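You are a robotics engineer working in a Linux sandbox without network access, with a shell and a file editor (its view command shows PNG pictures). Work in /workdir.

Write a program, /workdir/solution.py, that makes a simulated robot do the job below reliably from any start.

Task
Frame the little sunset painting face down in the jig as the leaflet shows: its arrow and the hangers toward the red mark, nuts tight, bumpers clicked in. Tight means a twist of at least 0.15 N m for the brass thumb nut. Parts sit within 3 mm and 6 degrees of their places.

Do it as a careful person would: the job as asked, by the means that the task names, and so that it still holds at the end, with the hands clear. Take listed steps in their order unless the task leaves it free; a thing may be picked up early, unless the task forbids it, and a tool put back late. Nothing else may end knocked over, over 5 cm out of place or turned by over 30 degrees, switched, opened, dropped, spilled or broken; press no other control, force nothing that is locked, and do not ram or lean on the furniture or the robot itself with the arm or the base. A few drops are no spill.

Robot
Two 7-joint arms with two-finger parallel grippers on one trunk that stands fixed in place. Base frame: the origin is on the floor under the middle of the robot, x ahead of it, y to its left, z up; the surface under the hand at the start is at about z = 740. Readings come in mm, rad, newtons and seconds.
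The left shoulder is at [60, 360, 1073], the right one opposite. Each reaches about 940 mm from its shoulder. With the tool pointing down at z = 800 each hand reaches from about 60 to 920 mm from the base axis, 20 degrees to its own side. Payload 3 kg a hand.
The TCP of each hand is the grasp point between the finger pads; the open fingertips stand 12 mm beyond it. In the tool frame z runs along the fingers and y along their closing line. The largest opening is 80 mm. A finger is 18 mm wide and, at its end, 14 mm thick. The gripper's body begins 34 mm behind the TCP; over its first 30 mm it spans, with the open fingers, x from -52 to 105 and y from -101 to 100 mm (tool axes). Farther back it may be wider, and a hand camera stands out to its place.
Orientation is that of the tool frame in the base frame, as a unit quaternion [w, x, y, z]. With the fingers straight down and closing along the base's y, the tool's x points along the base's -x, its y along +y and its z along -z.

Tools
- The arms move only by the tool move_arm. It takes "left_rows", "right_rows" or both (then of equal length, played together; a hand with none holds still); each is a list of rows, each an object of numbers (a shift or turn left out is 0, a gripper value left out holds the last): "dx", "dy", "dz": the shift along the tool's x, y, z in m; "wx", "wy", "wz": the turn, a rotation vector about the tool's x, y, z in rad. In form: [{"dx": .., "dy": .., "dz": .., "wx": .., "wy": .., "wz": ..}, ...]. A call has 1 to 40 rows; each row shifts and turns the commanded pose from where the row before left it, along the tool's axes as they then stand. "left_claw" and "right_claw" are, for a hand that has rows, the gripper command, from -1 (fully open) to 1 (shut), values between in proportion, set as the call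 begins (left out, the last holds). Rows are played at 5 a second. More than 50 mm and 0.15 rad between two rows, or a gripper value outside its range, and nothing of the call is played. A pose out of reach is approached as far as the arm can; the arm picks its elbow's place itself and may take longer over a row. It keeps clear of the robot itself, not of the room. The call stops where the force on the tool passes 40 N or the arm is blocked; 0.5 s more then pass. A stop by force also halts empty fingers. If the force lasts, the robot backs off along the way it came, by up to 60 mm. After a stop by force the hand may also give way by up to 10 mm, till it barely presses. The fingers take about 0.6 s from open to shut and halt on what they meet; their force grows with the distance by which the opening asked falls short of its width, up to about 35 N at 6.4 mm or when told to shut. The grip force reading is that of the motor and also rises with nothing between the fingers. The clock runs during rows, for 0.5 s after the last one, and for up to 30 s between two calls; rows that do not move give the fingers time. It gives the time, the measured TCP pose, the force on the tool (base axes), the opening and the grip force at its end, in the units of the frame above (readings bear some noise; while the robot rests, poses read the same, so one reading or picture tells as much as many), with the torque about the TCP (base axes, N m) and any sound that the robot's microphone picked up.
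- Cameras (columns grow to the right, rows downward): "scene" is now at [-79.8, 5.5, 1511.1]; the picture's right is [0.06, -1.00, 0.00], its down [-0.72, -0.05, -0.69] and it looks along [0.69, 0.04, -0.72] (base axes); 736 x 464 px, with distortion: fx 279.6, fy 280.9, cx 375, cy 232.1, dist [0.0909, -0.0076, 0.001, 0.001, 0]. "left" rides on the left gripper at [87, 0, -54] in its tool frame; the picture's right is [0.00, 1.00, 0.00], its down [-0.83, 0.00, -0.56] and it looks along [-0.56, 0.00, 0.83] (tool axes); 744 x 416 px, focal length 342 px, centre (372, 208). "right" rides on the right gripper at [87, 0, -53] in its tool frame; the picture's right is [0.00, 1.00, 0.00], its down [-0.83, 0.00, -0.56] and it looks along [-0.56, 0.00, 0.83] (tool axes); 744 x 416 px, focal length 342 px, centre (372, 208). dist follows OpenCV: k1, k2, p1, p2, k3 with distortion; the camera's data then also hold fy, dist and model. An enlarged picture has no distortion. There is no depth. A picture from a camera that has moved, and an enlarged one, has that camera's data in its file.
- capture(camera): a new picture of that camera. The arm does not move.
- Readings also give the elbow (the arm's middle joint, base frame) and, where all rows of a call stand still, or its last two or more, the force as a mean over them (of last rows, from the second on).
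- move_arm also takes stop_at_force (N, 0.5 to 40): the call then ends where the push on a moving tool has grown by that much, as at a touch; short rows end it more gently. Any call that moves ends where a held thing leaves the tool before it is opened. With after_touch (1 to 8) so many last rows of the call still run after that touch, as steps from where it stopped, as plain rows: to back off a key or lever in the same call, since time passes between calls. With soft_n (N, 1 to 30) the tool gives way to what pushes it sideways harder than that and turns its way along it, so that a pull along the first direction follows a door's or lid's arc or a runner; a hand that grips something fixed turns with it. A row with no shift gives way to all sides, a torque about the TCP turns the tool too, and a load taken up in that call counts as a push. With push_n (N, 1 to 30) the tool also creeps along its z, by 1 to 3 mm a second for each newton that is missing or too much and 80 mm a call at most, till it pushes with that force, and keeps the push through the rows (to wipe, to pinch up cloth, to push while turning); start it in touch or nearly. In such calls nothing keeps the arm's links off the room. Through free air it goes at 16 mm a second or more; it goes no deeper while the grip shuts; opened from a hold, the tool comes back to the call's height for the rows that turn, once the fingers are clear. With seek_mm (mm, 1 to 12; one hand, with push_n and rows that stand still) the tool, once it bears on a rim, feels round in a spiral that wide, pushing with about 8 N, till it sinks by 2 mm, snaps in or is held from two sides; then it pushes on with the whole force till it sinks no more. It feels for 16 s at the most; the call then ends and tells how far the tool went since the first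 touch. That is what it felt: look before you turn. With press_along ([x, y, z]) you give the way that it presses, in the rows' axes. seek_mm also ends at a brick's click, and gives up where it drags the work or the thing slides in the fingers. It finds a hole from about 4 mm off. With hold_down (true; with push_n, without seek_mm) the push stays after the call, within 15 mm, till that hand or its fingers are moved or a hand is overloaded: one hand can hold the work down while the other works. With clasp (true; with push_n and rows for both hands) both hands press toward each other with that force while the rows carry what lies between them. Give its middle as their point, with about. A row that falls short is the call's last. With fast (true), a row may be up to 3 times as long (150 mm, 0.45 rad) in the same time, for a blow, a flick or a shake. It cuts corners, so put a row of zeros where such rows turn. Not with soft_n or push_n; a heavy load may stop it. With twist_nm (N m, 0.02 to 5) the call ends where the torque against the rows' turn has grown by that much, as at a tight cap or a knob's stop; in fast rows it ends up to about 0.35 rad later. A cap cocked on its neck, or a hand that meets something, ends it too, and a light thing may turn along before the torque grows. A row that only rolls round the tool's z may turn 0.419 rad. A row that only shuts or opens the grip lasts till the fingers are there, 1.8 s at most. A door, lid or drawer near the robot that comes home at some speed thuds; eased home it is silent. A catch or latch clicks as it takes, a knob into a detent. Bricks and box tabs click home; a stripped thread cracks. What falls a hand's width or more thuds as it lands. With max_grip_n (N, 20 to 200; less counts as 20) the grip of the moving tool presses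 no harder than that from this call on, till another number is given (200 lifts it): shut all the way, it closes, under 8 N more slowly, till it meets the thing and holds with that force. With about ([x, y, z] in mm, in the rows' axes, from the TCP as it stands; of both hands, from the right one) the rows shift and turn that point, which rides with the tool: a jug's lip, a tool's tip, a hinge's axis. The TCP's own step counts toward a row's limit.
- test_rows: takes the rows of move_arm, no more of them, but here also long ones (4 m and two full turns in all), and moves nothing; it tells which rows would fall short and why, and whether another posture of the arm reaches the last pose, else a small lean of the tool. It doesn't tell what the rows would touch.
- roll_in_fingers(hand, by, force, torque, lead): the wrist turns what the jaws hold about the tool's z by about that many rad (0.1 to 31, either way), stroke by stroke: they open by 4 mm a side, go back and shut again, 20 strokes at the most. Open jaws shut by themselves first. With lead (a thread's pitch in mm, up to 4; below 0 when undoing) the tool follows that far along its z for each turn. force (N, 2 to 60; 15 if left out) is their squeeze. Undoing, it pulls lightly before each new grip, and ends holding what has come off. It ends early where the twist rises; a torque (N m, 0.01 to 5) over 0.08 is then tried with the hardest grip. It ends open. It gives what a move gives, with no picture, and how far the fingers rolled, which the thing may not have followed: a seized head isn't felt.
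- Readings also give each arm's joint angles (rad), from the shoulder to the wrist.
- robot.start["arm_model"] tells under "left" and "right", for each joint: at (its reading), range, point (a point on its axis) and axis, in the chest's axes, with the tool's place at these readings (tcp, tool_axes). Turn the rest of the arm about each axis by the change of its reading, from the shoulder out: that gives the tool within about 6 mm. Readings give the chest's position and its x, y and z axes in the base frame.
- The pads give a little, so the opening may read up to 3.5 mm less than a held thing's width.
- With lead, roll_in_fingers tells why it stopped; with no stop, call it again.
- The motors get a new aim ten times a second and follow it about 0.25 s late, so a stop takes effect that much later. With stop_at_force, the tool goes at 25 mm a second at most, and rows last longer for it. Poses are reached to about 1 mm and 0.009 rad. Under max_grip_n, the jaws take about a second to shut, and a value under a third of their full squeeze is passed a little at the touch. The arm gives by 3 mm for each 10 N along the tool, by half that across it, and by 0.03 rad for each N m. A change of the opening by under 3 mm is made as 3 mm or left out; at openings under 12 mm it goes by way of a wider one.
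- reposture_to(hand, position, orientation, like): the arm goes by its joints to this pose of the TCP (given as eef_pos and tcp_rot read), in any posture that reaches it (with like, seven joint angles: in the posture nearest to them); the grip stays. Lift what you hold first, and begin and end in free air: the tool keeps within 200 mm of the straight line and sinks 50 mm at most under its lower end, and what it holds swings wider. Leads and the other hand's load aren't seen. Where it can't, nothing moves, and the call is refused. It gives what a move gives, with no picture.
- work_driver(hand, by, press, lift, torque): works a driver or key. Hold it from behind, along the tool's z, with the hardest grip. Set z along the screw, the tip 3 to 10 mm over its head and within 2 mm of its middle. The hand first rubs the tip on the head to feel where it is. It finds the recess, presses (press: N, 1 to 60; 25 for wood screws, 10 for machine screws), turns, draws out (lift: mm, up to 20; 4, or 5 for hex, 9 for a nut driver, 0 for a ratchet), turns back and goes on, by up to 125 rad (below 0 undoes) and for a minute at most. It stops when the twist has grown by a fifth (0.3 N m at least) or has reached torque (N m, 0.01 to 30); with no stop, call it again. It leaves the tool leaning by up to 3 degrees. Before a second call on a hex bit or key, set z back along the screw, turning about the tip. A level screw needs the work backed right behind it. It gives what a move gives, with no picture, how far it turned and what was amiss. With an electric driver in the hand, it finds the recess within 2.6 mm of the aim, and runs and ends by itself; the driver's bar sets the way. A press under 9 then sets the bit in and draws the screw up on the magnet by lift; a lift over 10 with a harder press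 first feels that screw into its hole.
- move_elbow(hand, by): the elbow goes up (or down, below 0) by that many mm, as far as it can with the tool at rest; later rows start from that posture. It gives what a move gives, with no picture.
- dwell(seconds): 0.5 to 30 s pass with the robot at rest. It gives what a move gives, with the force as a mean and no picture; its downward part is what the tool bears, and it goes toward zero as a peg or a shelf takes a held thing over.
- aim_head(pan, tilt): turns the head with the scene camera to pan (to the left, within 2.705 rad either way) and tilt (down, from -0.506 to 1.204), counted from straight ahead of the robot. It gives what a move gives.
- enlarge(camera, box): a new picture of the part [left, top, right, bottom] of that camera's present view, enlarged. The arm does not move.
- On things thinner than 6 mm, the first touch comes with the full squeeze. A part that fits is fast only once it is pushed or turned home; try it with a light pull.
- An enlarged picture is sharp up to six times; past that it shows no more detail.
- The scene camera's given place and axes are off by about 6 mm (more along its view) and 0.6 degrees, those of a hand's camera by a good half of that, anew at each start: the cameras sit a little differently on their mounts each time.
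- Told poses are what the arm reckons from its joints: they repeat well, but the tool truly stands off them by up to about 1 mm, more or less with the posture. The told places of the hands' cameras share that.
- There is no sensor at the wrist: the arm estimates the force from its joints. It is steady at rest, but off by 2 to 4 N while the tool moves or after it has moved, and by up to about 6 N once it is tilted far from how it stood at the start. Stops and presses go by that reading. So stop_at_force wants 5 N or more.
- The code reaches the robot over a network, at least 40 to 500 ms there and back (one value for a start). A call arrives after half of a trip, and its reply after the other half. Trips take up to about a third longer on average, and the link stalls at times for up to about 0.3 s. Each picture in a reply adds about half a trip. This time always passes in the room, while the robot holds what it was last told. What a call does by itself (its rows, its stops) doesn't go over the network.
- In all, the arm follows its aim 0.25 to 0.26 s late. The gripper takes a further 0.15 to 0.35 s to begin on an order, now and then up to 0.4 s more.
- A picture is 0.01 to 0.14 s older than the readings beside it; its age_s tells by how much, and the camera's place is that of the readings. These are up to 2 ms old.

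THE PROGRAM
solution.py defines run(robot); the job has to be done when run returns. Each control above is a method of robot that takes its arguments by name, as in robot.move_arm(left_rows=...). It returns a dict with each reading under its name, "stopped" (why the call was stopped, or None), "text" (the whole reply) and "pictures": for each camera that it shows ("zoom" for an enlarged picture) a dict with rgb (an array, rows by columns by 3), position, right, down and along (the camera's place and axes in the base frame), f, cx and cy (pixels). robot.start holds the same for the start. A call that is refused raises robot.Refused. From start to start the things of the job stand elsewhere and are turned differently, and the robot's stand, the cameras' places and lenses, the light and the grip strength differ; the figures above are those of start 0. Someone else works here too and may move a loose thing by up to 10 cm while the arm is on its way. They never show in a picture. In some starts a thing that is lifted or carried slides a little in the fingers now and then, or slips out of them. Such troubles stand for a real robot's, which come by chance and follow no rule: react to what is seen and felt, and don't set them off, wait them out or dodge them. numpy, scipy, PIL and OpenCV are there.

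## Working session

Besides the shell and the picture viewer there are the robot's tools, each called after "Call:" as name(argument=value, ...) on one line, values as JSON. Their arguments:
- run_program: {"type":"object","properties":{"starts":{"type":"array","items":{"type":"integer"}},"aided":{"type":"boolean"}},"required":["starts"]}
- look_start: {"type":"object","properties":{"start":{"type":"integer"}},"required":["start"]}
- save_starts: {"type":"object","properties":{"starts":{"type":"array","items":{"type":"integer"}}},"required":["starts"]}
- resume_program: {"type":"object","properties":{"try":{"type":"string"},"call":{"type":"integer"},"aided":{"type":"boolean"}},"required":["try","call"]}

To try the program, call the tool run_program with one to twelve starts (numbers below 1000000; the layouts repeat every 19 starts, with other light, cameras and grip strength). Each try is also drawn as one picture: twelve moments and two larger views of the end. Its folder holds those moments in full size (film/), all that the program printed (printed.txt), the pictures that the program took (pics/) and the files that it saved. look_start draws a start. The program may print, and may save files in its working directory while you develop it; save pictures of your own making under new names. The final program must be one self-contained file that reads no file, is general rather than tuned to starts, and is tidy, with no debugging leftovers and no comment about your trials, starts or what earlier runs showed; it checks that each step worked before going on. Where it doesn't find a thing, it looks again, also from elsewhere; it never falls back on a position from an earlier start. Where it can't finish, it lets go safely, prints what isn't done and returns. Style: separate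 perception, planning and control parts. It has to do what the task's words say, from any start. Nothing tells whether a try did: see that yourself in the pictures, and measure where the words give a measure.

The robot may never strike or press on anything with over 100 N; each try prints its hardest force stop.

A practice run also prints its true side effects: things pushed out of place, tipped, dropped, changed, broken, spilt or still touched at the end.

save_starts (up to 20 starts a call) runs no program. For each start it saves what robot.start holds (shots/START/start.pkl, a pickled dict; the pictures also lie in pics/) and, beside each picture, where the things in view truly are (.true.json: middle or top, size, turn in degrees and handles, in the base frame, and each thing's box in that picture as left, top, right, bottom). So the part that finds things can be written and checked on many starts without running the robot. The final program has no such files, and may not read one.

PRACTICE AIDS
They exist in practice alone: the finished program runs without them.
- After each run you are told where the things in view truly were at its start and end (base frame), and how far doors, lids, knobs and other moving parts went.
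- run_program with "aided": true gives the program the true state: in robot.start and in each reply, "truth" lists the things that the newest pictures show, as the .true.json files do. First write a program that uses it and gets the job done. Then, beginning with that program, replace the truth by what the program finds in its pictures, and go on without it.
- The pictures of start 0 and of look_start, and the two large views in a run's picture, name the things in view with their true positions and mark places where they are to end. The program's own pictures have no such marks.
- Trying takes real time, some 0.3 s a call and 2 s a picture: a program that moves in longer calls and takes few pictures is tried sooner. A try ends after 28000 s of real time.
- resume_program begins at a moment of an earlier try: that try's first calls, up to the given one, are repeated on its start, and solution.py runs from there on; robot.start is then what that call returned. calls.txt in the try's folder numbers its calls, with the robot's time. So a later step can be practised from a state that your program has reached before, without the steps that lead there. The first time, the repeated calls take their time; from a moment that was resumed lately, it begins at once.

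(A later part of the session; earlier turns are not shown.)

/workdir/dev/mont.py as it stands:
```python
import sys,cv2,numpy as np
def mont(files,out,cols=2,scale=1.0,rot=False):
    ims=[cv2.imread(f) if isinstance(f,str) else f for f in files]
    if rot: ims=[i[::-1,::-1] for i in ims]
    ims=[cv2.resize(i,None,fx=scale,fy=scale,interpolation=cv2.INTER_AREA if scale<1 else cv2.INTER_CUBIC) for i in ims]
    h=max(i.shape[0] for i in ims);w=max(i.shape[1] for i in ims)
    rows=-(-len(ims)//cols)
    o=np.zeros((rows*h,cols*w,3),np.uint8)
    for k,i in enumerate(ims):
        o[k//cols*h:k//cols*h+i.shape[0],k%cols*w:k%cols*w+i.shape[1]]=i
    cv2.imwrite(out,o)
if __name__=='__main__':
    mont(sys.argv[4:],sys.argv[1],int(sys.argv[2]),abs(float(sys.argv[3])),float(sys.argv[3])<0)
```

```bash
cd /workdir && cat src/l_skills.py; cat dev/debug.py dev/off.py
```

```text
# =============================================================================
# Control: taking parts, putting them down and building them in.
# =============================================================================

def take(crew, plan):
    """Picks a part up and lifts it clear. Returns False if it lies otherwise than planned for."""
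    world, arm, part, grip = crew.world, plan.arm, plan.part, plan.grip
    planned = part.pose
    crew.travel(arm, part.pose @ grip.tool)
    arm.move(rest=1, opening=plan.opening)
    examine(world, arm, part, thorough=True)
    if (distance(part.pose, planned) > 6 or angle_apart(part.pose, planned) > 12
            or not world.admits(raised(part.pose @ grip.tool, 0.5), plan.opening, part)):
        return False
    arm.move(raised(part.pose @ grip.tool, 40), rest=2)
    examine(world, arm, part)
    tool = part.pose @ grip.tool
    drop = tool[2, 3] - arm.pose[2, 3]
    aim = raised(arm.aim, drop) @ inverse(raised(arm.pose, drop)) @ tool
    if arm.move(raised(aim, 25), aim, step=10, stop_at_force=12) and distance(arm.pose, tool) > 2.5:
        raise Setback(f"something is in the way of the {NAMES[part.shape]}", part.middle)
    offset = (inverse(arm.pose) @ tool)[:3, 3] * (1, 0, 1)
    arm.move(rest=1, opening=0)
    say("closed", arm.opening, grip.width, offset)
    if abs(arm.opening + 1.2 - grip.width) > 3:
        arm.move(rest=1, opening=min(plan.opening, arm.opening + 6))
        raise Setback(f"the fingers missed the {NAMES[part.shape]}", part.middle)
    world.loose.remove(part)
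    arm.load = Body(part.shape, shift(*offset) @ inverse(grip.tool))
    arm.lower(-40, step=20, rest=1)
    check_load(arm, arm.look(carry(arm.pose, arm.load.corners), 6))
    return True


def put_down(crew, plan):
    """Sets the load down at a free spot, and looks how it has come to lie."""
    world, arm, part = crew.world, plan.arm, plan.part
    tool = plan.goal @ plan.grip.tool
    crew.travel(arm, tool)
    arm.move(raised(tool, 25))
    arm.move(tool, step=5, stop_at_force=12, rest=1)
    body = arm.let_go(10)
    part.pose, part.views = laid_flat(body, ground_under(body.middle, world.bodies(), world.table)).pose, []
    world.loose.append(part)
    arm.move(raised(arm.aim, 40), raised(placed(swing(tool[:3, 2], -Z) @ tool, tool[:3, 3]), 90), rest=2)
    examine(world, arm, part, thorough=True)


def unload(crew, arm):
    """Sets the load down on whatever lies under it. Returns it."""
    arm.lower(arm.pose[2, 3] - crew.world.table, step=5, stop_at_force=12)
    body = arm.let_go(20)
    arm.lower(-60, step=20)
    return body


def drag(crew, plan):
    """Sets the shut fingertips on a part and draws it along."""
    world, arm, part, planned = crew.world, plan.arm, plan.part, plan.part.pose
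    crew.travel(arm, plan.tool)
    arm.move(rest=1, opening=30)
    examine(world, arm, part, thorough=True)
    if distance(part.pose, planned) > 4 or angle_apart(part.pose, planned) > 12:
        return
    tool = shift(*(part.pose - planned)[:3, 3]) @ plan.tool
    arm.mishaps.append(tool)
    arm.move(raised(tool, 25), opening=0, rest=2)
    arm.move(raised(tool, 6), step=10, rest=1)
    arm.feel_down(tool[2, 3] - 3)
    say("touch", arm.pose[2, 3] - tool[2, 3], arm.aim[2, 3] - tool[2, 3], arm.force)
    arm.move(shift(*plan.way) @ arm.aim, step=4, rest=1, stop_at_force=22)
    say("dragged", arm.pose[:3, 3] - tool[:3, 3], plan.way, arm.force)
    moved = Body(part.shape, shift(*(arm.pose - tool)[:2, 3]) @ part.pose)
    part.pose, part.views = laid_flat(moved, ground_under(moved.middle, world.bodies(part), world.table)).pose, []
    arm.lower(-80, step=20, rest=1)
    arm.move(rest=1, opening=30)
    examine(world, arm, part, thorough=True)


def hover(crew, plan, height):
    """Holds the load over its place and looks at both. Returns the tool's pose for that place."""
    world, arm = crew.world, plan.arm
    spin = inverse(world.goal(plan.place)) @ plan.goal
    arm.move(raised(plan.goal, height) @ inverse(arm.load.pose), rest=2)
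    corners = arm.load.shape.corners
    view = arm.look(np.vstack([carry(arm.pose @ arm.load.pose, corners), carry(raised(plan.goal, 6), corners)]), 14)
    check_load(arm, view)
    sight_hosts(world, view, plan.place, [Body(arm.load.shape, view.tool @ arm.load.pose)])
    plan.goal = world.goal(plan.place) @ spin
    return plan.goal @ inverse(arm.load.pose)


NUT_SPAN = 33.0  # the opening of the fingers round a nut on its stud
# For each kind of part, heights over its place: where it meets the rim, where it is surely in, where it is let go.
ENTRIES = {PEG: (13.0, 9.0, 7.0), PAINTING: (16.4, 2.5, -0.5), CLIP: (20.0, 14.5, 1.0),
           NUT: (14.3, 9.5, 6.5), BUMPER: (HOLE_DEPTH, 4.5, 3.0)}


def enter(crew, plan):
    """Brings the load into its pocket or hole, or onto its stud."""
    arm, shape = plan.arm, plan.part.shape
    rim, inside, release = ENTRIES[shape]
    crew.travel(arm, plan.goal @ inverse(arm.load.pose))
    for attempt in range(5):
        tool = hover(crew, plan, rim + 15)
        arm.move(raised(tool, rim + 4))
        arm.settle(raised(tool, rim + 3))
        e0 = step_of(inverse(plan.goal) @ arm.pose @ arm.load.pose) * K
        entered = arm.feel_down(tool[2, 3] + inside)
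        touched = arm.pose[2, 3] - tool[2, 3]
        say("enter", entered, e0[[0, 1, 5]], touched, arm.force[2])
        if not entered and attempt >= (2 if shape is PEG else 0):
            arm.wiggle(7) if shape is PAINTING else arm.press(6, seek_mm=3)
            entered = arm.pose[2, 3] - tool[2, 3] < inside + 1.5
            say("seek", entered, step_of(inverse(plan.goal) @ arm.pose @ arm.load.pose) * K)
        if entered:
            arm.feel_down(tool[2, 3] + release)
            return
        if shape is not PAINTING:
            arm.correct_load(rim - touched)
    raise Setback(f"the {NAMES[shape]} does not go into its place")


def clicks_home(arm):
    """Presses harder and harder till there is a snap. Returns whether there was one."""
    arm.link.sounds.clear()
    for force in (14, 21, 28):
        arm.press(force, rest=8)
        say("press", force, arm.force[2], arm.pose[2, 3], *arm.link.sounds)
        if any("snap" in sound or "click" in sound for sound in arm.link.sounds):
            return True
    return False


def seat(crew, plan):
    """Builds in a part other than a bar, and looks whether it is in its place."""
    world, arm, place, shape = crew.world, plan.arm, plan.place, plan.part.shape
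    enter(crew, plan)
    clicked = shape is BUMPER and clicks_home(arm)
    if shape is BUMPER:
        arm.lower(-2)
    arm.let_go()
    world.built[place] = Body(shape, plan.goal)
    arm.lower(-60 if shape is PAINTING else -35, step=12, rest=2)
    height = sight_part(world, arm, place, 2.0 * (shape is NUT))
    say("seated", height)
    if clicked:
        world.fast.add(place)


def seat_bar(crew, plan):
    """Lays a bar into the jig and slides it against the blocks."""
    world, arm, shape = crew.world, plan.arm, plan.part.shape

    def jig_shift(view, bar):
        """How the jig seems displaced from this posture of the arm."""
        return sighted(view, world.jig, [bar, *world.bodies(world.jig)]).body.pose @ inverse(world.jig.pose)

    crew.travel(arm, plan.goal @ inverse(arm.load.pose))
    for tolerance in (2, 3, 4):
        arm.move(raised(plan.goal, 35) @ inverse(arm.load.pose), rest=2)
        view = arm.look()
        check_load(arm, view)
        tool = jig_shift(view, Body(shape, view.tool @ arm.load.pose)) @ plan.goal @ inverse(arm.load.pose)
        arm.move(raised(tool, 25))
        arm.settle(raised(tool, 24))
        arm.lower(arm.pose[2, 3] - tool[2, 3] + 1.5, step=3, stop_at_force=12)
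        say("down", arm.pose[2, 3] - tool[2, 3], arm.force)
        if arm.pose[2, 3] - tool[2, 3] < tolerance:
            break
    else:
        raise Setback(f"the {NAMES[shape]} does not go down into the jig", plan.goal[:3, 3])
    arm.move(shift(*-2 * plan.goal[:3, 1]) @ arm.aim, step=1, rest=1)
    arm.let_go(10)
    arm.lower(-45, step=15, rest=2)
    view = arm.look()
    local = jig_shift(view, Body(shape, plan.goal))
    match = sighted(view, Body(shape, local @ plan.goal), world.bodies(), about=(0.02, 0.02, 1))
    note("seated", view, match, local @ plan.goal)
    pose = inverse(local) @ match.body.pose
    say("result", match.support, step_of(inverse(plan.goal) @ pose) * K)
    if match.support < 0.5:
        raise Setback(f"the {NAMES[shape]} is not in its place", plan.goal[:3, 3])
    if distance(pose, plan.goal) < 1.6 and angle_apart(pose, plan.goal) < 1:
        world.built[plan.place] = Body(shape, pose)
    else:
        world.loose.append(Part(shape, pose))


@contextlib.contextmanager
def or_put_back(crew, plan):
    """If a step goes wrong with the part still in the hand, puts it back where it lay."""
    try:
        yield
    except Setback:
        plan.part.failures += 1
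        plan.arm.mishaps.append(plan.part.pose @ plan.grip.tool)
        if plan.arm.load:
            plan.goal = plan.part.pose
            put_down(crew, plan)
        raise


def carry_out(crew, plan):
    """Takes a part where a plan says."""
    if isinstance(plan, Drag):
        return drag(crew, plan)
    with or_put_back(crew, plan):
        if take(crew, plan):
            (put_down if plan.place is None else seat_bar if plan.part.shape in BARS else seat)(crew, plan)


def press_home(crew, place):
    """Presses on a peg or a bumper with the tips of the shut fingers."""
    world, body = crew.world, crew.world.built[place]
    arm, tool = plan_upright(world, crew.arms, body.middle + (body.shape.high[2] + FINGER_TIP) * Z, 0, body)
    crew.travel(arm, tool)
    arm.move(raised(tool, 30), opening=0)
    arm.move(raised(tool, 3), step=10)
    if body.shape is PEG:
        arm.press(8, rest=4)
        arm.press(24, rest=6)
    clicked = body.shape is BUMPER and clicks_home(arm)
    height = arm.pose[2, 3] - (world.goal(place)[2, 3] + body.shape.high[2] + FINGER_TIP)
    say("pressed", height)
    arm.lower(-35, step=12)
    arm.move(rest=2, opening=40)
    sight_part(world, arm, place)
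    if height > 1.8 and not clicked:
        del world.built[place]
        raise Setback(f"the {NAMES[body.shape]} does not go home", body.middle)
    world.fast.add(place)


def square_clip(crew, side):
    """Turns a clip square to its bar, by shutting the fingers on its long end."""
    world, place = crew.world, ("clip", side)
    tools = [world.goal(place) @ grip.tool for grip in grips_from_above((21, 0, 1.5), (0, 180), 14)]
    costs = np.array([arm.chain.solve(tools)[1] for arm in crew.arms]) + [angle_between(tool[:3, 2], -Z) for tool in tools]
    a, t = np.unravel_index(costs.argmin(), costs.shape)
    arm, tool = crew.arms[a], tools[t]
    crew.travel(arm, tool)
    arm.move(raised(tool, 25), opening=26)
    arm.move(tool, step=8, stop_at_force=12)
    arm.move(rest=1, opening=0)
    arm.move(rest=1, opening=26)
    arm.lower(-35, step=12)


def run_down(arm, seat_point, height):
    """Screws a nut down from a height. Returns whether it came to hold well over the twist asked for."""
    def come_to(level):
        arm.move(placed(swing(arm.aim[:3, 2], -Z) @ arm.aim, seat_point + max(level, 0.5) * Z), step=12, opening=NUT_SPAN)

    stroke = 5.2
    for _ in range(math.ceil(max(height, 0) / 0.65) + 2):
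        arm.roll(arm.roll_room()[0] + 0.35)
        come_to(height)
        arm.move(rest=1, opening=0)
        if abs(arm.opening - 20) > 3:
            arm.move(rest=1, opening=NUT_SPAN)
            raise Setback("the fingers missed the nut", seat_point)
        stopped = arm.roll(stroke, twist_nm=0.35)
        arm.move(rest=1, opening=NUT_SPAN)
        if stopped:
            break
        height -= THREAD_PITCH * stroke / (2 * math.pi)
    arm.roll(arm.roll_room().mean())
    for torque in (0.3, 0.3, 0.3, 0.25, 0.2):
        come_to(height)
        height -= 1.5
        tight = arm.screw(torque)
        say("screw", torque, tight, arm.link.readings["stopped"] or "")
        if tight:
            return True
    return False


def tighten(crew, place):
    """Tightens a nut, with its clip square to the bar."""
    world, clip_place, grip = crew.world, ("clip", place[1]), (3.5 + FINGER_TIP) * Z
    arm, tool = plan_upright(world, crew.arms, world.built[place].pose[:3, 3] + grip, NUT_SPAN, world.built[place])

    def inspect(height):
        """How high the nut stands, and how far its clip is turned."""
        crew.travel(arm, tool)
        arm.move(raised(tool, 35), opening=NUT_SPAN, rest=2)
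        height, nut = sight_part(world, arm, place, height), world.built[place]
        clip = sighted(arm.look(nut.corners, 30), world.built[clip_place], [nut], (1, 1, 0.02), (0.02, 0.02, 5))
        skew = abs(heading((inverse(world.goal(clip_place)) @ clip.body.pose)[:3, 0]))
        say("nut", height, "clip", clip.support, skew)
        return height, skew

    height, skew = inspect(world.built[place].pose[2, 3] - world.goal(place)[2, 3] - 2)
    for _ in range(2):
        if skew > 3:
            square_clip(crew, place[1])
            height, skew = inspect(height - 2)
        tight = run_down(arm, world.goal(place)[:3, 3] + grip, height)
        arm.lower(-35, step=12, opening=NUT_SPAN)
        height, skew = inspect(-1)
        if skew < 4.5:
            break
    if height > 2.2 or not tight:
        raise Setback("the nut is not tight yet")
    world.fast.add(place)


def sight_painting(world, arm, painting):
    """Brings the pose of the painting on its rack up to date."""
    view = arm.look()
    match = fit(painting, [view], (4, 3, 2, 1.5, 1), lying(painting.pose, 0.1), world.screens(painting))
    note("hook", view, match, painting.pose)
    say("painting", match.support)
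    if match.support < 0.4:
        world.loose.remove(painting)
        raise Setback("the painting is not where it was", painting.middle)
    painting.pose = match.body.pose


def hook_painting(crew, arm, painting, aside):
    """Lifts the painting off its rack by its end."""
    world = crew.world
    crew.travel(arm, raised(hook_path(painting, aside)[0], 60))
    arm.move(rest=1, opening=80)
    for height in (40, 0):
        arm.move(raised(hook_path(painting, aside)[0], height), step=20, rest=2)
        sight_painting(world, arm, painting)
    path = hook_path(painting, aside)
    if arm.move(*path[:3], step=6, rest=1, stop_at_force=12):
        arm.move(path[1], path[0], step=10)
        raise Setback("something is in the way under the painting", painting.middle)
    arm.move(*path[3:], step=8)
    arm.move(rest=2, opening=0)
    if abs(arm.opening - PAINTING_THICKNESS) > 3:
        arm.move(rest=1, opening=80)
        arm.move(*path[::-1], step=8)
        raise Setback("the fingers missed the painting", painting.middle)
    world.loose.remove(painting)
    arm.load = Body(PAINTING, placed(np.round(inverse(path[-1]) @ painting.pose), (0, 8, 80)))
    arm.load.pose[0, 3] = (inverse(path[-1]) @ painting.pose)[0, 3]
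    arm.lower(-120, step=20, rest=1)
    check_load(arm, arm.look())


def hand_over(crew, giver):
    """Turns the painting over and passes it to the other hand. Returns the grip of that hand."""
    taker = crew.other(giver)
    pose, grip = plan_handover(crew.world, giver, taker)
    crew.swing(giver, pose)
    offered = Body(PAINTING, giver.pose @ giver.load.pose)
    crew.travel(taker, offered.pose @ grip.tool @ shift(z=-100), alone=False)
    taker.move(rest=1, opening=40)
    for back in (45, 0):
        view = taker.look()
        match = fit(offered, [view], (6, 4, 3, 2, 1.5, 1, 0.7), Prior(offered.pose, (5, 5, 5), (3, 3, 3)))
        note("offer", view, match, offered.pose)
        say("offer", match.support, step_of(inverse(offered.pose) @ match.body.pose) * K)
        giver.check_hold(None)
        offered = match.body
        taker.move(offered.pose @ grip.tool @ shift(z=-back), step=15, rest=2)
    offset = (inverse(taker.pose) @ offered.pose @ grip.tool)[:3, 3] * (1, 0, 1)
    taker.move(rest=1, opening=0)
    if abs(taker.opening + 1 - CROSSBAR) > 3:
        taker.move(rest=1, opening=40)
        taker.move(taker.aim @ shift(z=-100))
        raise Setback("the other hand missed the painting")
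    taker.load = Body(PAINTING, shift(*offset) @ inverse(grip.tool))
    giver.let_go(35)
    giver.move(giver.aim @ shift(z=-120), step=25)
    return grip
# ---- development harness (not part of the final program) ----
import pickle,time,io,os,glob
np.set_printoptions(linewidth=200,precision=2,suppress=True)
import builtins
def print(*a,**k):
    with open('log.txt','a') as f: builtins.print(*a,file=f,**k)
    if DBG.get('loud') or str(a[0] if a else '').startswith(('Setback','Stopped','Not done','The painting','END')): builtins.print(*a,**k)
K=np.array([1,1,1,57.3,57.3,57.3])
def ps(T): return f"{T[:3,3].round(2)} {Rotation.from_matrix(T[:3,:3]).as_euler('ZYX',degrees=True).round(1)}"
SH={v:k for k,v in NAMES.items()}
DBG=dict(calls=0,n=0,t0=time.time())
class _P(pickle.Pickler):
    def persistent_id(s,o):
        if isinstance(o,Shape) and o in NAMES: return ('s',NAMES[o])
        if o is DBG.get('robot'): return ('r','')
        if isinstance(o,type) and o.__module__==__name__: return ('c',o.__name__)
class _U(pickle.Unpickler):
    def persistent_load(s,p): return SH[p[1]] if p[0]=='s' else DBG.get('robot') if p[0]=='r' else globals()[p[1]]
def _vstate(v): d={k:x for k,x in v.__dict__.items() if k!='image'}; d['rgb']=cv2.imencode('.png',v.rgb.astype(np.uint8))[1]; return d
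def _vset(v,d): v.__dict__.update(d); v.rgb=cv2.imdecode(d['rgb'],1).astype(np.float32); v.image=cv2.GaussianBlur(v.rgb,(0,0),0.7)
View.__getstate__=_vstate; View.__setstate__=_vset
def dump(o,name):
    with open(name,'wb') as f: _P(f).dump(o)
def undump(name): return _U(open(name,'rb')).load()
def checkpoint(o,name): dump((DBG['calls'],DBG['n'],o),f"ck_{name}.pkl"); print(f"CHECKPOINT {name} call {DBG['calls']} t={DBG['link'].readings['time_s']} real={time.time()-DBG['t0']:.0f}")
def restore(path):
    DBG['calls'],DBG['n'],o=undump(path); return o
_call=Link.call
def _counted(s,control,**a):
    DBG['link']=s
    try: r=_call(s,control,**a)
    except s.robot.Refused as e: print('REFUSED',control,str(e)[:160]); raise
    DBG['calls']+=1
    if r.get('stopped') and not (('stop_at_force' in a or 'twist_nm' in a) and '40' not in str(r['stopped'])) : print(f"STOP[{DBG['calls']}]",control,str(r['stopped'])[:110])
    if r.get('heard'): print(f"HEARD[{DBG['calls']}]",str(r['heard'])[:60])
    if time.time()-DBG['t0']>DBG.get('cap',5200) and not DBG.get('capped'): DBG['capped']=1; raise Stuck('DEV time cap')
    return r
Link.call=_counted
def draw(v,bodies,screens=(),gain=1.25):
    im=np.clip(255*(v.rgb[:,:,::-1]/255)**(1/gain),0,255).astype(np.uint8)
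    for i,b in enumerate(bodies):
        for p in Trace(v,b,[o for o in list(bodies)+list(screens) if o is not b]).pixels:
            x,y=np.round(p).astype(int); im[y:y+2,x:x+2]=((255,60,0),(0,0,255),(0,200,0))[i%3]
    return np.ascontiguousarray(im[::-1,::-1])
def show(tag,v,*bodies):
    DBG['n']+=1; name=f"d{DBG['n']:03d}_{tag.replace(' ','_')}"; cv2.imwrite(name+'.jpg',draw(v,bodies),[1,90]); dump((v,bodies),name+'.pkl'); return name
def resume(robot,path):
    DBG['robot']=robot; o=restore('/workdir/runs/'+path); crew=o if isinstance(o,Crew) else o.crew
    crew.link.readings.update(robot.start); DBG['link']=crew.link; return o
def say(*a): print(' ',*[(x[:34] if isinstance(x,str) else round(float(x),2) if isinstance(x,float) else x) for x in a])
def note(tag,v,m,ref):
    n=show(tag+'_'+NAMES[m.body.shape],v,m.body)
    e=step_of(inverse(ref)@alike(m.body,ref))*K
    if DBG.get('verbose',1) or tag=='load' and (m.support<0.55 or np.abs(e).max()>1.5): print(f"  {n} s={m.support:.2f}",e.round(1))
def stage(crew):
    w=crew.world; key=(len(w.built),len(w.fast))
    name={4:'bars',8:'pegs',9:'painting',13:'clips',17:'nuts'}.get(key[0])
    if name and not DBG.get('ck'+name) and all(p in w.fast for p,b in w.built.items() if b.shape in PROUD): DBG['ck'+name]=1; checkpoint(crew,name)
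_carry_out=carry_out
def carry_out(crew,plan):
    if isinstance(plan,Drag): print(f"[{DBG['calls']} d{DBG['n']}] DRAG {NAMES[plan.part.shape]} {plan.part.middle.round()} {plan.arm.side} lean {angle_between(plan.tool[:3,2],-Z):.0f}"); return _carry_out(crew,plan)
    print(f"[{DBG['calls']} d{DBG['n']}] {NAMES[plan.part.shape]} {plan.part.middle.round()} {plan.arm.side} lean {angle_between((plan.part.pose@plan.grip.tool)[:3,2],-Z):.0f} w{plan.grip.width:.0f} ->",plan.place or (plan.goal[:3,3].round(),round(stance(Body(plan.part.shape,plan.goal))[2])))
    _carry_out(crew,plan)
def stock(w): print(' '.join(f"{NAMES[p.shape][:2]}{p.support*100:.0f}"+(f"/{stance(p)[1]}.{stance(p)[2]:.0f}" if stance(p)[1] or stance(p)[2]>10 else '') for p in w.loose),'| missing',{NAMES[s]:w.missing(s) for s in KIT if w.missing(s)},[NAMES[b.shape][:2] for b in w.fixtures])
_survey=survey
def survey(crew):
    DBG['robot']=crew.link.robot; _survey(crew); stock(crew.world); checkpoint(crew,'survey')
DBG['verbose']=1

_setback_init=Setback.__init__
def _sb(s,message,point=None):
    _setback_init(s,message,point); DBG['sb']=DBG.get('sb',0)+1
    if 'link' in DBG: print(f"[{DBG['calls']} d{DBG['n']}] !", None if point is None else np.round(point))
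    if DBG['sb']==DBG.get('maxsb',14): raise Stuck('DEV setback cap: '+message)
Setback.__init__=_sb
_run=run
def run(robot):
    try: _run(robot)
    finally: print(f"END calls={DBG['calls']} t={DBG['link'].readings['time_s']} real={time.time()-DBG['t0']:.0f} setbacks={DBG.get('sb',0)}")
import sys,glob
sys.path.insert(0,'/workdir/dev')
from mont import mont
for f in sorted(glob.glob('/workdir/src/[a-z]_*.py'))+['/workdir/dev/debug.py']: exec(compile(open(f).read(),f,'exec'),globals())
print=builtins.print
class _U(_U):
    def find_class(s,m,n): return globals()[n] if m in('<run_path>','__main__') else super().find_class(m,n)
def ld(pat): return undump(sorted(glob.glob('/workdir/runs/'+pat+'*.pkl'))[-1])

import json
def srun(s): return sorted(d for d in glob.glob(f'/workdir/runs/03[234]_start{s}'))[-1]
def load_views(d,crew,opening=80):
    out={}
    for f in sorted(glob.glob(d+'/pics/*.json')):
        n=os.path.basename(f)[:-5]
        if 'scene' in n or n.startswith('000') or 'zoom' in n: continue
        p=json.load(open(f)); p['rgb']=cv2.imread(f[:-5]+'.png')[:,:,::-1]
        out[n]=View(p,(crew.left if 'left' in n else crew.right).mount,opening)
    return out
def survey_of(s):
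    d=srun(s); crew=restore(d+'/ck_survey.pkl'); return crew,load_views(d,crew)
import re
def truth(s):
    t=open('/workdir/survey.txt').read().split('== start ')[s+1]; out=[]
    for l in t.split('\n')[1:]:
        m=re.match(r'\s+(.*?) \[(.*?)\] \[.*?\] (\S+) (\S+)',l)
        if m:
            n=m[1]; sh=next(v for k,v in (('nut',NUT),('drilled',DRILLED_BAR),('hanger',HANGER_BAR),('short',SHORT_BAR),('painting',PAINTING),('clip',CLIP),('peg',PEG)) if k in n)
            out.append((sh,np.array(eval(m[2])),float(m[3]),float(m[4])))
    return out
def survey_views(s):
    crew,V=survey_of(s); V=list(V.values())
    n=14+(s==3)+0; 
    return crew,V
def compare(w,s):
    left=[p for p in w.loose]; out=[]
    for sh,m,yaw,tilt in truth(s):
        c=[p for p in left if p.shape is sh and np.linalg.norm((p.middle-m)[:2])<6]
        if c:
            left.remove(c[0])
            if c[0].support<0.62: out.append(f"weak {NAMES[sh]}{m} {c[0].support:.2f}")
        else: out.append(f"MISSED {NAMES[sh]}{m}")
    J=inverse(w.jig.pose)
    return out,' '.join(f"{NAMES[p.shape][:2]}{p.support*100:.0f}@{carry(J,p.middle)[:2].round().astype(int)}" for p in left)
def restock(s):
    crew,V=survey_of(s); V=list(V.values()); w=crew.world; J=inverse(w.jig.pose)
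    V=V[1:] if s==16 else V
    V=[V[0]]+V[2:14]
    tops=[v for v in V[1:] if v.pose[2,2]<-0.85]; slants=[v for v in V if v not in tops]
    w.loose=[]; w.fixtures=[b for b in w.fixtures if b.shape in (JIG,LEAFLET)]+[find_easel_kit(tops,w.jig)]
    take_stock(w,tops+slants,w.about_jig)
    w.span_table()
    return crew,tops+slants
def crop(v,point,bodies=(),r=30,size=240):
    c=v.project(point); k=size/(2*r*v.scale(point)); M=np.c_[np.eye(2)*k,size/2-k*c]
    im=cv2.warpAffine(np.ascontiguousarray(v.rgb[:,:,::-1]),M,(size,size),flags=cv2.INTER_CUBIC).clip(0,255).astype(np.uint8)
    for i,b in enumerate(bodies):
        for p in Trace(v,b).pixels:
            x,y=np.round(k*(p-c)+size/2).astype(int)
            if 0<=x<size and 0<=y<size: im[y:y+1,x:x+1]=((255,60,0),(0,0,255),(0,200,0))[i%3]
    return np.ascontiguousarray(im[::-1,::-1])
```

```bash
cd /workdir && cat src/e_detect.py
```

```text
# =============================================================================
# Perception: finding things.
# =============================================================================

def blobs(mask, least):
    """The pixels of each patch of a mask that has at least so many."""
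    count, labels, stats, _ = cv2.connectedComponentsWithStats(mask.astype(np.uint8))
    return [np.argwhere(labels == k)[:, ::-1] for k in range(1, count) if stats[k, cv2.CC_STAT_AREA] >= least]


def opened(mask, size):
    return cv2.morphologyEx(mask.astype(np.uint8), cv2.MORPH_OPEN, np.ones((size, size), np.uint8))


def footprint(view, pixels, height):
    """The smallest rectangle round pixels on a level plane: its pose, x along its short side, and its sides."""
    (x, y), sides, angle = cv2.minAreaRect(view.onto(pixels, height)[:, :2].astype(np.float32))
    return shift(x, y, height) @ turn(Z, angle + 90 * (sides[0] > sides[1])), sorted(sides)


def find_jig(view, height):
    """The jig, found by its green felt, which is paler in some lights than in others."""
    red, green, blue = view.balanced.transpose(2, 0, 1)
    matches = []
    for over_red, over_blue in ((1.02, 1.05), (1.06, 1.01), (1.1, 0.95), (0.97, 1.1)):
        felt = (green > over_red * red) & (green > over_blue * blue) & (green < 0.8)
        for pixels in blobs(opened(felt, 5), 3000):
            pose, sides = footprint(view, pixels, height)
            for guess in (pose, pose @ turn(Z, 180)) if 130 < sides[0] < 230 and 170 < sides[1] < 290 else ():
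                match = fit(Body(JIG, guess), [view], (14, 10, 8, 6, 4, 3, 2, 1.5), lying(guess, 10))
                mark = view.tints(carry(match.body.pose, [(106, 0, 0)]))[0]
                if match.support > 0.3 and mark[0] > 1.6 * mark[1] and mark[2] > 0.75 * mark[1]:
                    matches.append(match)
    return max(matches, key=lambda match: match.support).body if matches else None


def calibrate(jig, views):
    """Fits the jig and the mounts of the cameras to views from many sides."""
    views = [view for view in views if len(Trace(view, jig).chosen) > 250]
    mounts = list({view.mount: None for view in views})
    for reach, depths in ((14, (-12, -8, -4, 0, 4, 8, 12)), (6, (-3, 0, 3))):
        slacks = []
        for view in views:
            sight = unit(jig.middle - view.eye)
            best = hunt(view, [Body(JIG, shift(*depth * sight) @ jig.pose) for depth in depths], reach)[0][1]
            slacks.append(best.middle - jig.middle)
        match = fit(jig, views, (3, 2, 2, 1.5, 1, 1), lying(jig.pose, 10), mounts=mounts, slacks=slacks)
        jig = match.body
    return match


def calibrate_fingers(view):
    """Finds where the fingers truly are in a view of them."""
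    bare = copy.copy(view)
    bare.opening = None
    fingers = Body(finger_shape(round(view.opening)), view.tool)
    match = fit(fingers, [bare], (2, 1.5, 1, 0.7, 0.5, 0.4), Prior(view.tool, (2, 2, 2), (0.02,) * 3), play=0.01)
    if match.support > 0.5:
        view.mount.tool = inverse(view.told) @ placed(view.tool, match.body.pose[:3, 3])


def locate(view, views, guesses, reach, screens=(), tries=2):
    """The best fit of a large thing that lies within reach of one of the guesses."""
    found = hunt(view, guesses, reach, screens, density=min(1.0, 30 / reach))[:tries]
    coarse = (reach / 12,) if reach > 40 else ()
    views = [other for other in views if len(Trace(other, found[0][1], screens).chosen) > 30] or [view]
    matches = [fit(body, views, coarse + (4, 3, 2, 1.5, 1), lying(body.pose, 1), screens) for _, body in found]
    return max(matches, key=lambda match: match.evidence * match.support)


def clear_of(view, bodies):
    """The mask of the pixels that none of the bodies, nor a finger, covers."""
    mask = np.ones(view.rgb.shape[:2], np.uint8)
    for body in (*view.screens, *bodies):
        for solid in body.shape.solids:
            corners = carry(body.pose, solid.corners)
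            if np.all((corners - view.eye) @ view.pose[:3, 2] > 5):
                cv2.fillConvexPoly(mask, cv2.convexHull(np.round(view.project(corners)).astype(np.int32)), 0)
    return mask > 0


def patches(views, test, height, short, long, covered=(), least=800):
    """The footprints of the patches whose colour passes a test and whose sides lie in the given ranges."""
    for view in views:
        mask = test(*view.balanced.transpose(2, 0, 1)) & clear_of(view, covered)
        for pixels in blobs(opened(mask, 5 if least > 200 else 2), least):
            pose, sides = footprint(view, pixels, height)
            if short[0] < sides[0] < short[1] and long[0] < sides[1] < long[1]:
                yield view, pose, sides


def aslant(match, views, known, table):
    """The fit of a large thing that may lean on what lies under it, if that shows better than the given one."""
    best, screens = match, screening(known)
    ground = [body for body in known if body.clearance(match.body) < 30]
    views = [view for view in views if len(Trace(view, match.body, screens).chosen) > 30] or views
    for _ in range(2):
        starts = (best.body, rested(best.body, ground, table))
        best = max([best] + [fit(start, views, (5, 4, 3, 2, 1.5, 1, 1), Prior(start.pose, (30, 30, 4), (4, 4, 30)), screens)
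                             for start in starts], key=lambda each: each.support)
    return best if best.support > match.support + 0.07 else match


def set_on(shape, attitude, spot, known, table):
    """A large thing at rest over a spot, on whatever lies there."""
    ground = [body for body in known if body.shape not in (*LIES, LEAFLET)]
    return rested(set_down(shape, attitude, (*spot[:2], ground_under(spot + 20 * Z, ground, table))), ground, table)


def turned(body, degrees):
    """The body turned about the vertical through its middle."""
    return Body(body.shape, shift(*body.middle) @ turn(Z, degrees) @ shift(*-body.middle) @ body.pose)


def find_bars(views, known, table, wanted):
    """The fits of the dark bars, the best first. Those that stand free on the table are the easiest to find."""
    def dark(red, green, blue):
        return (red + green + blue < 1.6) & (green < 1.03 * red) & (blue > 0.6 * red)

    def fitted(view, pose, sides, ground):
        screens = screening(others)
        guesses = [set_on(shape, pose @ turn(Z, yaw), pose[:3, 3], ground, table)
                   for shape in (HANGER_BAR, SHORT_BAR) for yaw in (90, 270)]
        guesses = [turned(guess, yaw) for guess in guesses for yaw in np.arange(-9, 10, 1.5)]
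        match = locate(view, views, guesses, max(sides[0] / 2, abs(230 - sides[1]) / 2) + 8, screens, tries=4)
        match = aslant(match, views, others, table) if 0.15 < match.support < 0.65 else match
        return named_bar(match, views, screens) if match.support > 0.35 else match

    bars, others = [], list(known)
    leaflets = [body for body in known if body.shape is LEAFLET]
    for widest, height, flats in ((70, 10, (JIG, BOARD)), (130, 10, (JIG, BOARD)), (90, 25, ())):
        for view in views if any(sum(body.shape is shape for body in others) < KIT[shape] for shape in BARS) else ():
            covered = screening(others) + [body for body in known if body.shape in flats]
            for _, pose, sides in patches([view], dark, table + height, (18, widest), (90, 330), covered):
                if wanted(pose[:3, 3]) and view.shows(pose[None, :3, 3], screens=leaflets)[0]:
                    match = fitted(view, pose, sides, () if flats else others)
                    if (match.support > 0.45 and match.balance > 0.6 and wanted(match.body.middle)
                            and not any(map(match.body.overlaps, others))):
                        bars.append(match)
                        others.append(match.body)
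    return sorted(bars, key=lambda match: -match.support)


def named_bar(match, views, screens):
    """Tells the bars apart: the short ones by their ends, the long ones by the brass of the hangers."""
    other = HANGER_BAR if match.body.shape is SHORT_BAR else SHORT_BAR
    poses = [match.body.pose @ shift(side * np.ptp(FRAME_HALF)) for side in (-1, 1)]
    match = max([match] + [fit(Body(other, pose), views, (3, 2, 1.5, 1), lying(pose, 1), screens) for pose in poses],
                key=lambda each: each.support)
    if match.body.shape is not SHORT_BAR:
        hangers = np.vstack([ring(circle(5, x, STUD_INSET, 8), BAR_HEIGHT + 2) for x in (-60, 60)])
        points = carry(match.body.pose, hangers)
        tints = np.vstack([view.tints(points[view.shows(points)]) for view in views])
        brass = np.sum(tints[:, 2] < 0.6 * tints[:, 1]) > 0.4 * len(tints)
        match.body.shape = HANGER_BAR if brass else DRILLED_BAR
    return match


def find_painting(views, table):
    """The painting face up on its rack. Its sky is pink and its sea blue."""
    def vivid(red, green, blue):
        colours = np.stack([red, green, blue])
        paint = (blue > 1.15 * green) | (blue > 1.4 * red) | (red > 2 * green)
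        paint &= colours.max(0) > 1.25 * colours.min(0)
        return cv2.morphologyEx(paint.astype(np.uint8), cv2.MORPH_CLOSE, np.ones((9, 9), np.uint8)) > 0

    foot = table + RACK.high[2]
    for view, pose, _ in patches(views, vivid, foot + PAINTING_THICKNESS, (95, 165), (150, 220)):
        guesses = [set_down(PAINTING, pose @ turn(Z, yaw) @ turn(X, 180), (*pose[:2, 3], foot)) for yaw in range(-8, 9)]
        match = locate(view, views, guesses, 25)
        if match.support > 0.4:
            points = carry(match.body.pose, [(x, y, 0) for x in (-40, -30, 30, 40) for y in range(-75, 76, 15)])
            tints = view.tints(points)
            warmth = tints[:, 0] / tints.sum(1)
            sea, sky = (np.median(half) for half in np.split(warmth, 2))
            return Body(PAINTING, match.body.pose @ turn(Z, 180 * (sea > sky)))
    return None


def find_painting_back(views, known, table):
    """The painting face down, found by its red arrow."""
    def red_ink(red, green, blue):
        return (red > 1.8 * green) & (blue > 0.75 * green)

    for view, pose, _ in patches(views, red_ink, table + 35, (8, 24), (40, 75), least=60):
        guesses = [set_on(PAINTING, pose @ turn(Z, yaw), pose[:3, 3], ground, table)
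                   for yaw in (90, 270) for ground in (known, [body for body in known if body.shape is JIG])]
        match = locate(view, views, [turned(guess, yaw) for guess in guesses for yaw in range(-12, 13, 2)], 20, tries=4)
        match = aslant(match, views, known, table)
        flanks = view.tints(carry(match.body.pose, [(x, y, PAINTING_THICKNESS) for x in (12, -12) for y in (-4, 4)]))
        redness = flanks[:, 0] / flanks[:, 1]
        if match.support > 0.45:
            return Body(PAINTING, match.body.pose @ turn(Z, 180 * (redness[2:].sum() > redness[:2].sum())))
    return None


def find_board(views, table, screens):
    """The wooden board on which some of the parts lie."""
    def wooden(red, green, blue):
        return (red > 1.15 * green) & (green > 1.25 * blue)

    for view, pose, _ in patches(views, wooden, table + 8, (120, 200), (200, 300), screens):
        guesses = [set_down(BOARD, pose @ turn(Z, flip + yaw), (*pose[:2, 3], table))
                   for flip in (0, 180) for yaw in range(-8, 9)]
        match = locate(view, views, guesses, 30, screens)
        if match.support > 0.4:
            return match.body
    return None


def find_leaflet(view, jig):
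    """The leaflet, which leans back somewhere behind the jig."""
    guesses = [Body(LEAFLET, jig.pose @ shift(x, y, -JIG_THICKNESS) @ turn(Z, yaw) @ turn(Y, -60))
               for x in range(160, 341, 30) for y in range(-200, 201, 50) for yaw in range(-20, 21, 4)]
    matches = [locate(view, [view], [turned(guess, yaw) for yaw in range(-4, 5)], 15)
               for _, guess in hunt(view, guesses, 32, density=0.45)[:6]]
    match = max(matches, key=lambda match: match.support)
    return match.body if match.support > 0.38 else None


def find_easel_kit(views, jig):
    """The things of the next work place, which begins to the left of the bars."""
    guesses = [Body(EASEL_KIT, jig.pose @ shift(x, y, -JIG_THICKNESS) @ turn(Z, yaw))
               for x in range(-120, 121, 20) for y in range(560, 721, 20) for yaw in (-2, 0, 2)]
    views = sorted(views, key=lambda view: -view.eye[1])[:2]
    match = max((locate(view, views, guesses, 15) for view in views), key=lambda match: match.merit)
    return match.body if match.support > 0.3 else None


def ground_under(points, bodies, table):
    """The height of the nearest surface under each point."""
    points = np.asarray(points, float)
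    ground = np.full(points.shape[:-1], table)
    for body in bodies:
        for solid in body.shape.solids:
            if np.linalg.norm((points - carry(body.pose, solid.middle))[..., :2], axis=-1).min() < solid.radius:
                planes = solid.planes @ inverse(body.pose)
                rise = np.where(np.abs(planes[:, 2]) < 1e-6, 1e-6, planes[:, 2])
                heights = -(points[..., :2] @ planes[:, :2].T + planes[:, 3]) / rise
                top, bottom = heights[..., rise > 0].min(-1), heights[..., rise < 0].max(-1)
                ground = np.where((bottom < top) & (bottom < points[..., 2]), np.maximum(ground, top), ground)
    return ground[()]


def rested(body, bodies, table):
    """A body as it comes to rest over the same spot, tipping where the ground is uneven."""
    middle, attitude, step = body.middle, placed(body.pose, (0, 0, 0)), 6.0
    spokes = body.shape.feelers - body.shape.middle
    while step > 0.5:
        attitudes = np.array([attitude] + [turn(axis, step) @ attitude for axis in ring(circle(1, sides=8), 0)])
        points = middle + spokes @ attitudes[:, :3, :3].transpose(0, 2, 1)
        lifts = np.max(ground_under(points + 6 * Z, bodies, table) - points[..., 2], axis=1)
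        best = lifts.argmin() if lifts.min() < lifts[0] - 0.01 else 0
        attitude, step = attitudes[best], step if best else step / 3
    return Body(body.shape, placed(attitude, middle + lifts[0] * Z) @ shift(*-body.shape.middle))


def screening(bodies):
    """Those of the bodies that stand high enough to hide a part."""
    return [body for body in bodies if body.shape not in (JIG, BOARD, LEAFLET)]


def odd_spots(view, known, table):
    """The places on the ground where a view shows edges of several directions that no known body accounts for."""
    scale = view.scale(view.onto(view.size / 2, table))
    dx, dy = (cv2.Sobel(view.image, cv2.CV_32F, *order, scale=0.25) for order in ((1, 0), (0, 1)))
    xx, xy, yy = (np.sum(a * b, axis=2) for a, b in ((dx, dx), (dx, dy), (dy, dy)))
    firm = np.clip((np.sqrt(xx + yy) / (view.image.mean(2) + 25) - 0.04) / 0.08, 0, 1)
    patterned = [body for body in known if body.shape in (*LIES, LEAFLET, EASEL_KIT) or body.pose[2, 2] < 0]
    free = clear_of(view, patterned).astype(np.uint8)
    for body in known:
        trace = Trace(view, body)
        half = trace.along * (0.6 * body.shape.spacing * trace.scale)[:, None]
        cv2.polylines(free, np.round(np.stack([trace.pixels - half, trace.pixels + half], 1)).astype(np.int32), False, 0)
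    weight = firm * cv2.erode(free, np.ones((2 * round(0.8 * scale + 1) + 1,) * 2, np.uint8)) / (xx + yy + 1e-6)
    xx, xy, yy = (cv2.GaussianBlur(weight * term, (0, 0), 6 * scale) for term in (xx, xy, yy))
    oddness = scale * ((xx + yy) / 2 - np.hypot((xx - yy) / 2, xy))
    spots = []
    for y, x in np.argwhere((oddness == ndimage.maximum_filter(oddness, round(12 * scale))) & (oddness > 0.11)):
        ray = view.onto(np.tile((x, y), (45, 1)), table + np.arange(52.0, 7, -1)[:, None])
        ground = ground_under(ray, known, table)
        first = np.argmax(ground >= ray[:, 2] - 8.01)
        spots.append((oddness[y, x], np.r_[ray[first, :2], ground[first]]))
    return spots


def colour_class(tints):
    """Which kinds of part could have each of these colours."""
    red, green, blue = tints.T
    yellow = (blue < 0.62 * green) & (green > 0.68 * red) & (green < 1.08 * red)
    glare = (tints.min(1) > 0.7) & (blue < 1.02 * green)
    return {PEG: yellow, NUT: yellow | glare & (green > 1.0),
            CLIP: (tints.min(1) > 0.78 * tints.max(1)) & (green > 0.5),
            BUMPER: (blue > 0.45 * green) & (blue < 0.9 * green) & (green > 0.58 * red) & (green < 0.92 * red)}


def colour_support(body, views, screens=(), points=None):
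    """The share of a body's inner points, or of the given ones, that show in its own colour."""
    points = body.inner if points is None else points
    tints = np.vstack([view.tints(points[view.shows(points, screens=screens)]) for view in views])
    return np.mean(colour_class(tints)[body.shape]) if len(tints) else 0.0


def coloured_top(body, views, screens):
    """Whether a level body's colour shows where its top should be."""
    points = body.inner
    points[:, 2] = body.corners[:, 2].max()
    return colour_support(body, views, screens, points) > 0.6


def propped(views, body, ground, table, screens):
    """The score and body that suit the views best when a part is let lean on the edges near it."""
    for yaws, radii in (((-14, -7, 0, 7, 14), (3, 6)), ((-3, 0, 3), (1.5,))):
        middle = body.middle
        offsets = np.vstack([np.zeros(3)] + [ring(circle(radius, sides=6), 0) for radius in radii])
        bodies = [rested(Body(body.shape, shift(*middle + offset) @ turn(Z, yaw) @ shift(*-middle) @ body.pose),
                         ground, table) for yaw in yaws for offset in offsets]
        scores = np.mean([[score for score, _ in slid(view, bodies, 1.5, screens)] for view in views[:3]], axis=0)
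        body = bodies[scores.argmax()]
    return scores.max(), body


def grounded(match, views, known, table):
    """The fit of the same body at rest on what lies under it, unless the views show it propped up."""
    ground = [other for other in known if other.shape not in LIES and other.clearance(match.body) < 12]
    body, sight = match.body, match.body.middle - views[0].eye
    for _ in range(2):
        rise = rested(body, ground, table).middle[2] - body.middle[2]
        body = Body(body.shape, shift(*sight * rise / sight[2]) @ body.pose)
    rest = rested(body, ground, table)
    if stance(rest)[2] < 2:
        rest = laid_flat(rest, ground_under(rest.middle, ground, table))
    rise = rest.middle[2] - match.body.middle[2]
    if angle_apart(rest.pose, match.body.pose) < 12 and abs(rise) < 10:
        settled = fit(rest, views, (2, 1.5, 1, 0.7, 0.5), lying(rest.pose, 0.02), screening(known))
        if rise > 2 or settled.support > np.mean(match.supports[:len(views)]) - 0.12:
            return settled
    return match


def recognise(views, spot, shapes, known, table, reach):
    """The best fit of a small part near a spot on the ground, or None. views[0] is searched."""
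    screens = screening(known)
    ground = [body for body in known if body.shape not in LIES and body.gap(spot[None], 50) < 50]

    def fitted(found):
        for _, body in best_first(found)[:3]:
            match = fit(body, views, (3, 2.5, 2, 1.5, 1, 1), Prior(body.pose, (5, 5, 2), (8, 8, 15)), screens)
            match.support *= min(1.0, colour_support(match.body, views, screens) / 0.6)
            match.support *= min(1.0, match.evidence / (3.5 * body.shape.radius))
            yield match

    matches = []
    for shape in shapes:
        found = []
        for tip, headings in LIES[shape]:
            guesses = [set_down(shape, turn(Z, yaw) @ tip, spot) for yaw in headings]
            ranked = hunt(views[0], guesses, reach, screens, density=1.6)
            found += ranked[:1] + [pair for pair in ranked if angle_apart(pair[1].pose, ranked[0][1].pose) > 90][:1]
        found = [pair for pair in found if pair[0] > 0.2 and colour_support(pair[1], views[:1], screens) > 0.35]
        flat = list(fitted(found))
        if shape not in ROUND and 0.3 < max((match.support for match in flat), default=0) < 0.75:
            uneven = [body for _, body in best_first(found)[:4]
                      if np.abs(ground_under(body.corners + 6 * Z, ground, table) - spot[2]).max() > 2]
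            matches += fitted([propped(views, body, ground, table, screens) for body in uneven])
        matches += flat
    return max(matches, key=lambda match: match.merit, default=None)


def views_of(point, views, screens, most=4):
    """The views that show a place best, one for each camera position."""
    around = point + ring(circle(16, sides=8), 6)
    ranked = []
    for view in views:
        share = np.mean(view.shows(around, screens=screens))
        if share > 0.3:
            ranked.append((share ** 2 * view.scale(point) * unit(view.eye - point)[2], view))
    chosen = []
    for _, view in best_first(ranked):
        if all(np.linalg.norm(view.eye - other.eye) > 20 for other in chosen):
            chosen.append(view)
    return chosen[:most]


def find_small(views, known, table, wanted):
    """The fits of the small parts that the views show beside the known bodies, the best first."""
    spots = best_first(pair for view in views for pair in odd_spots(view, known, table))
    matches, tried, screens = [], [], screening(known)
    for _, spot in spots:
        if not wanted(spot) or any(np.linalg.norm(spot - other) < 9 for other in tried):
            continue
        tried.append(spot)
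        chosen = views_of(spot, views, screens)
        if chosen and not any(match.body.gap(spot[None] + 6 * Z) < 4 for match in matches if match.support > 0.6):
            classes = colour_class(chosen[0].tints(spot + np.vstack([ring(circle(r, sides=12), 8) for r in (3, 6, 9)])))
            match = recognise(chosen, spot, [shape for shape in LIES if classes[shape].mean() > 0.07], known, table, 17)
            if match and match.support > 0.4 and match.balance > 0.45 and not any(map(match.body.overlaps, known)):
                match.body = grounded(match, chosen, known, table).body
                matches.append(match)
    kept = []
    for match in sorted(matches, key=lambda match: -match.merit):
        if not any(match.body.overlaps(other.body) for other in kept):
            kept.append(match)
    return kept


def refit(views, body, known, table, thorough):
    """The fit of a loose thing that should lie about where body does. views[0] is the newest.
    A thorough search also tries the other ways in which it could lie."""
    view, screens = views[0], screening(known)
    if body.shape in LIES:
        guess = hunt(view, [body], 4, screens)[0][1]
        matches = [fit(guess, views, (2, 1.5, 1, 0.7), Prior(body.pose, (5, 5, 1), (4, 4, 15)), screens, play=0.6)]
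        if thorough:
            spot = np.r_[body.middle[:2], ground_under(body.middle, known, table)]
            matches += filter(None, [recognise(views, spot, [body.shape], known, table, 15)])
        match = max(matches, key=lambda match: match.merit)
    else:
        match = locate(view, [view], [body], 12 if thorough else 6, screens)
        match = aslant(match, [view], known, table) if match.support < 0.7 else match
    match = grounded(match, [view], known, table)
    match.support = match.supports[0]
    match.body.pose = alike(match.body, body.pose)
    return match


def sighted(view, body, screens, along=(1.5, 1.5, 0.02), about=(0.02, 0.02, 0.3)):
    """A known body as it shows from the present posture of an arm."""
    return fit(body, [view], (2.5, 2, 1.5, 1, 0.7, 0.5), Prior(body.pose, along, about), screens, play=0.01)


def held(view, guess):
    """The fit of a part in the fingers. If the view says so, it has slid along the pads or turned between them."""
    tool = view.tool

    def fitted(start, reaches, along, tilt):
        prior = Prior(start, along, (0.1, tilt, 0.5), tool[:3, :3])
        return fit(Body(guess.shape, start), [view], reaches + (1.5, 1, 0.7, 0.5, 0.4), prior, play=0.01)

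    def slipped(moves):
        starts = [tool @ shift(x, 0, z) @ turn(Y, tilt) @ inverse(tool) @ guess.pose for x, z, tilt in moves]
        return max((fitted(start, (3, 2), (3, 0.1, 3), 4) for start in starts), key=lambda match: match.support)

    firm = fitted(guess.pose, (2,), (1.5, 0.1, 0.02), 0.1 if guess.shape in ROUND else 1.0)
    loose = slipped([(0, 0, 0)])
    if max(firm.support, loose.support) < 0.7:
        loose = slipped(itertools.product((0, -5, 5), (0, 4), (0, -8, 8)))
    return loose if loose.support > firm.support + 0.07 else firm
```

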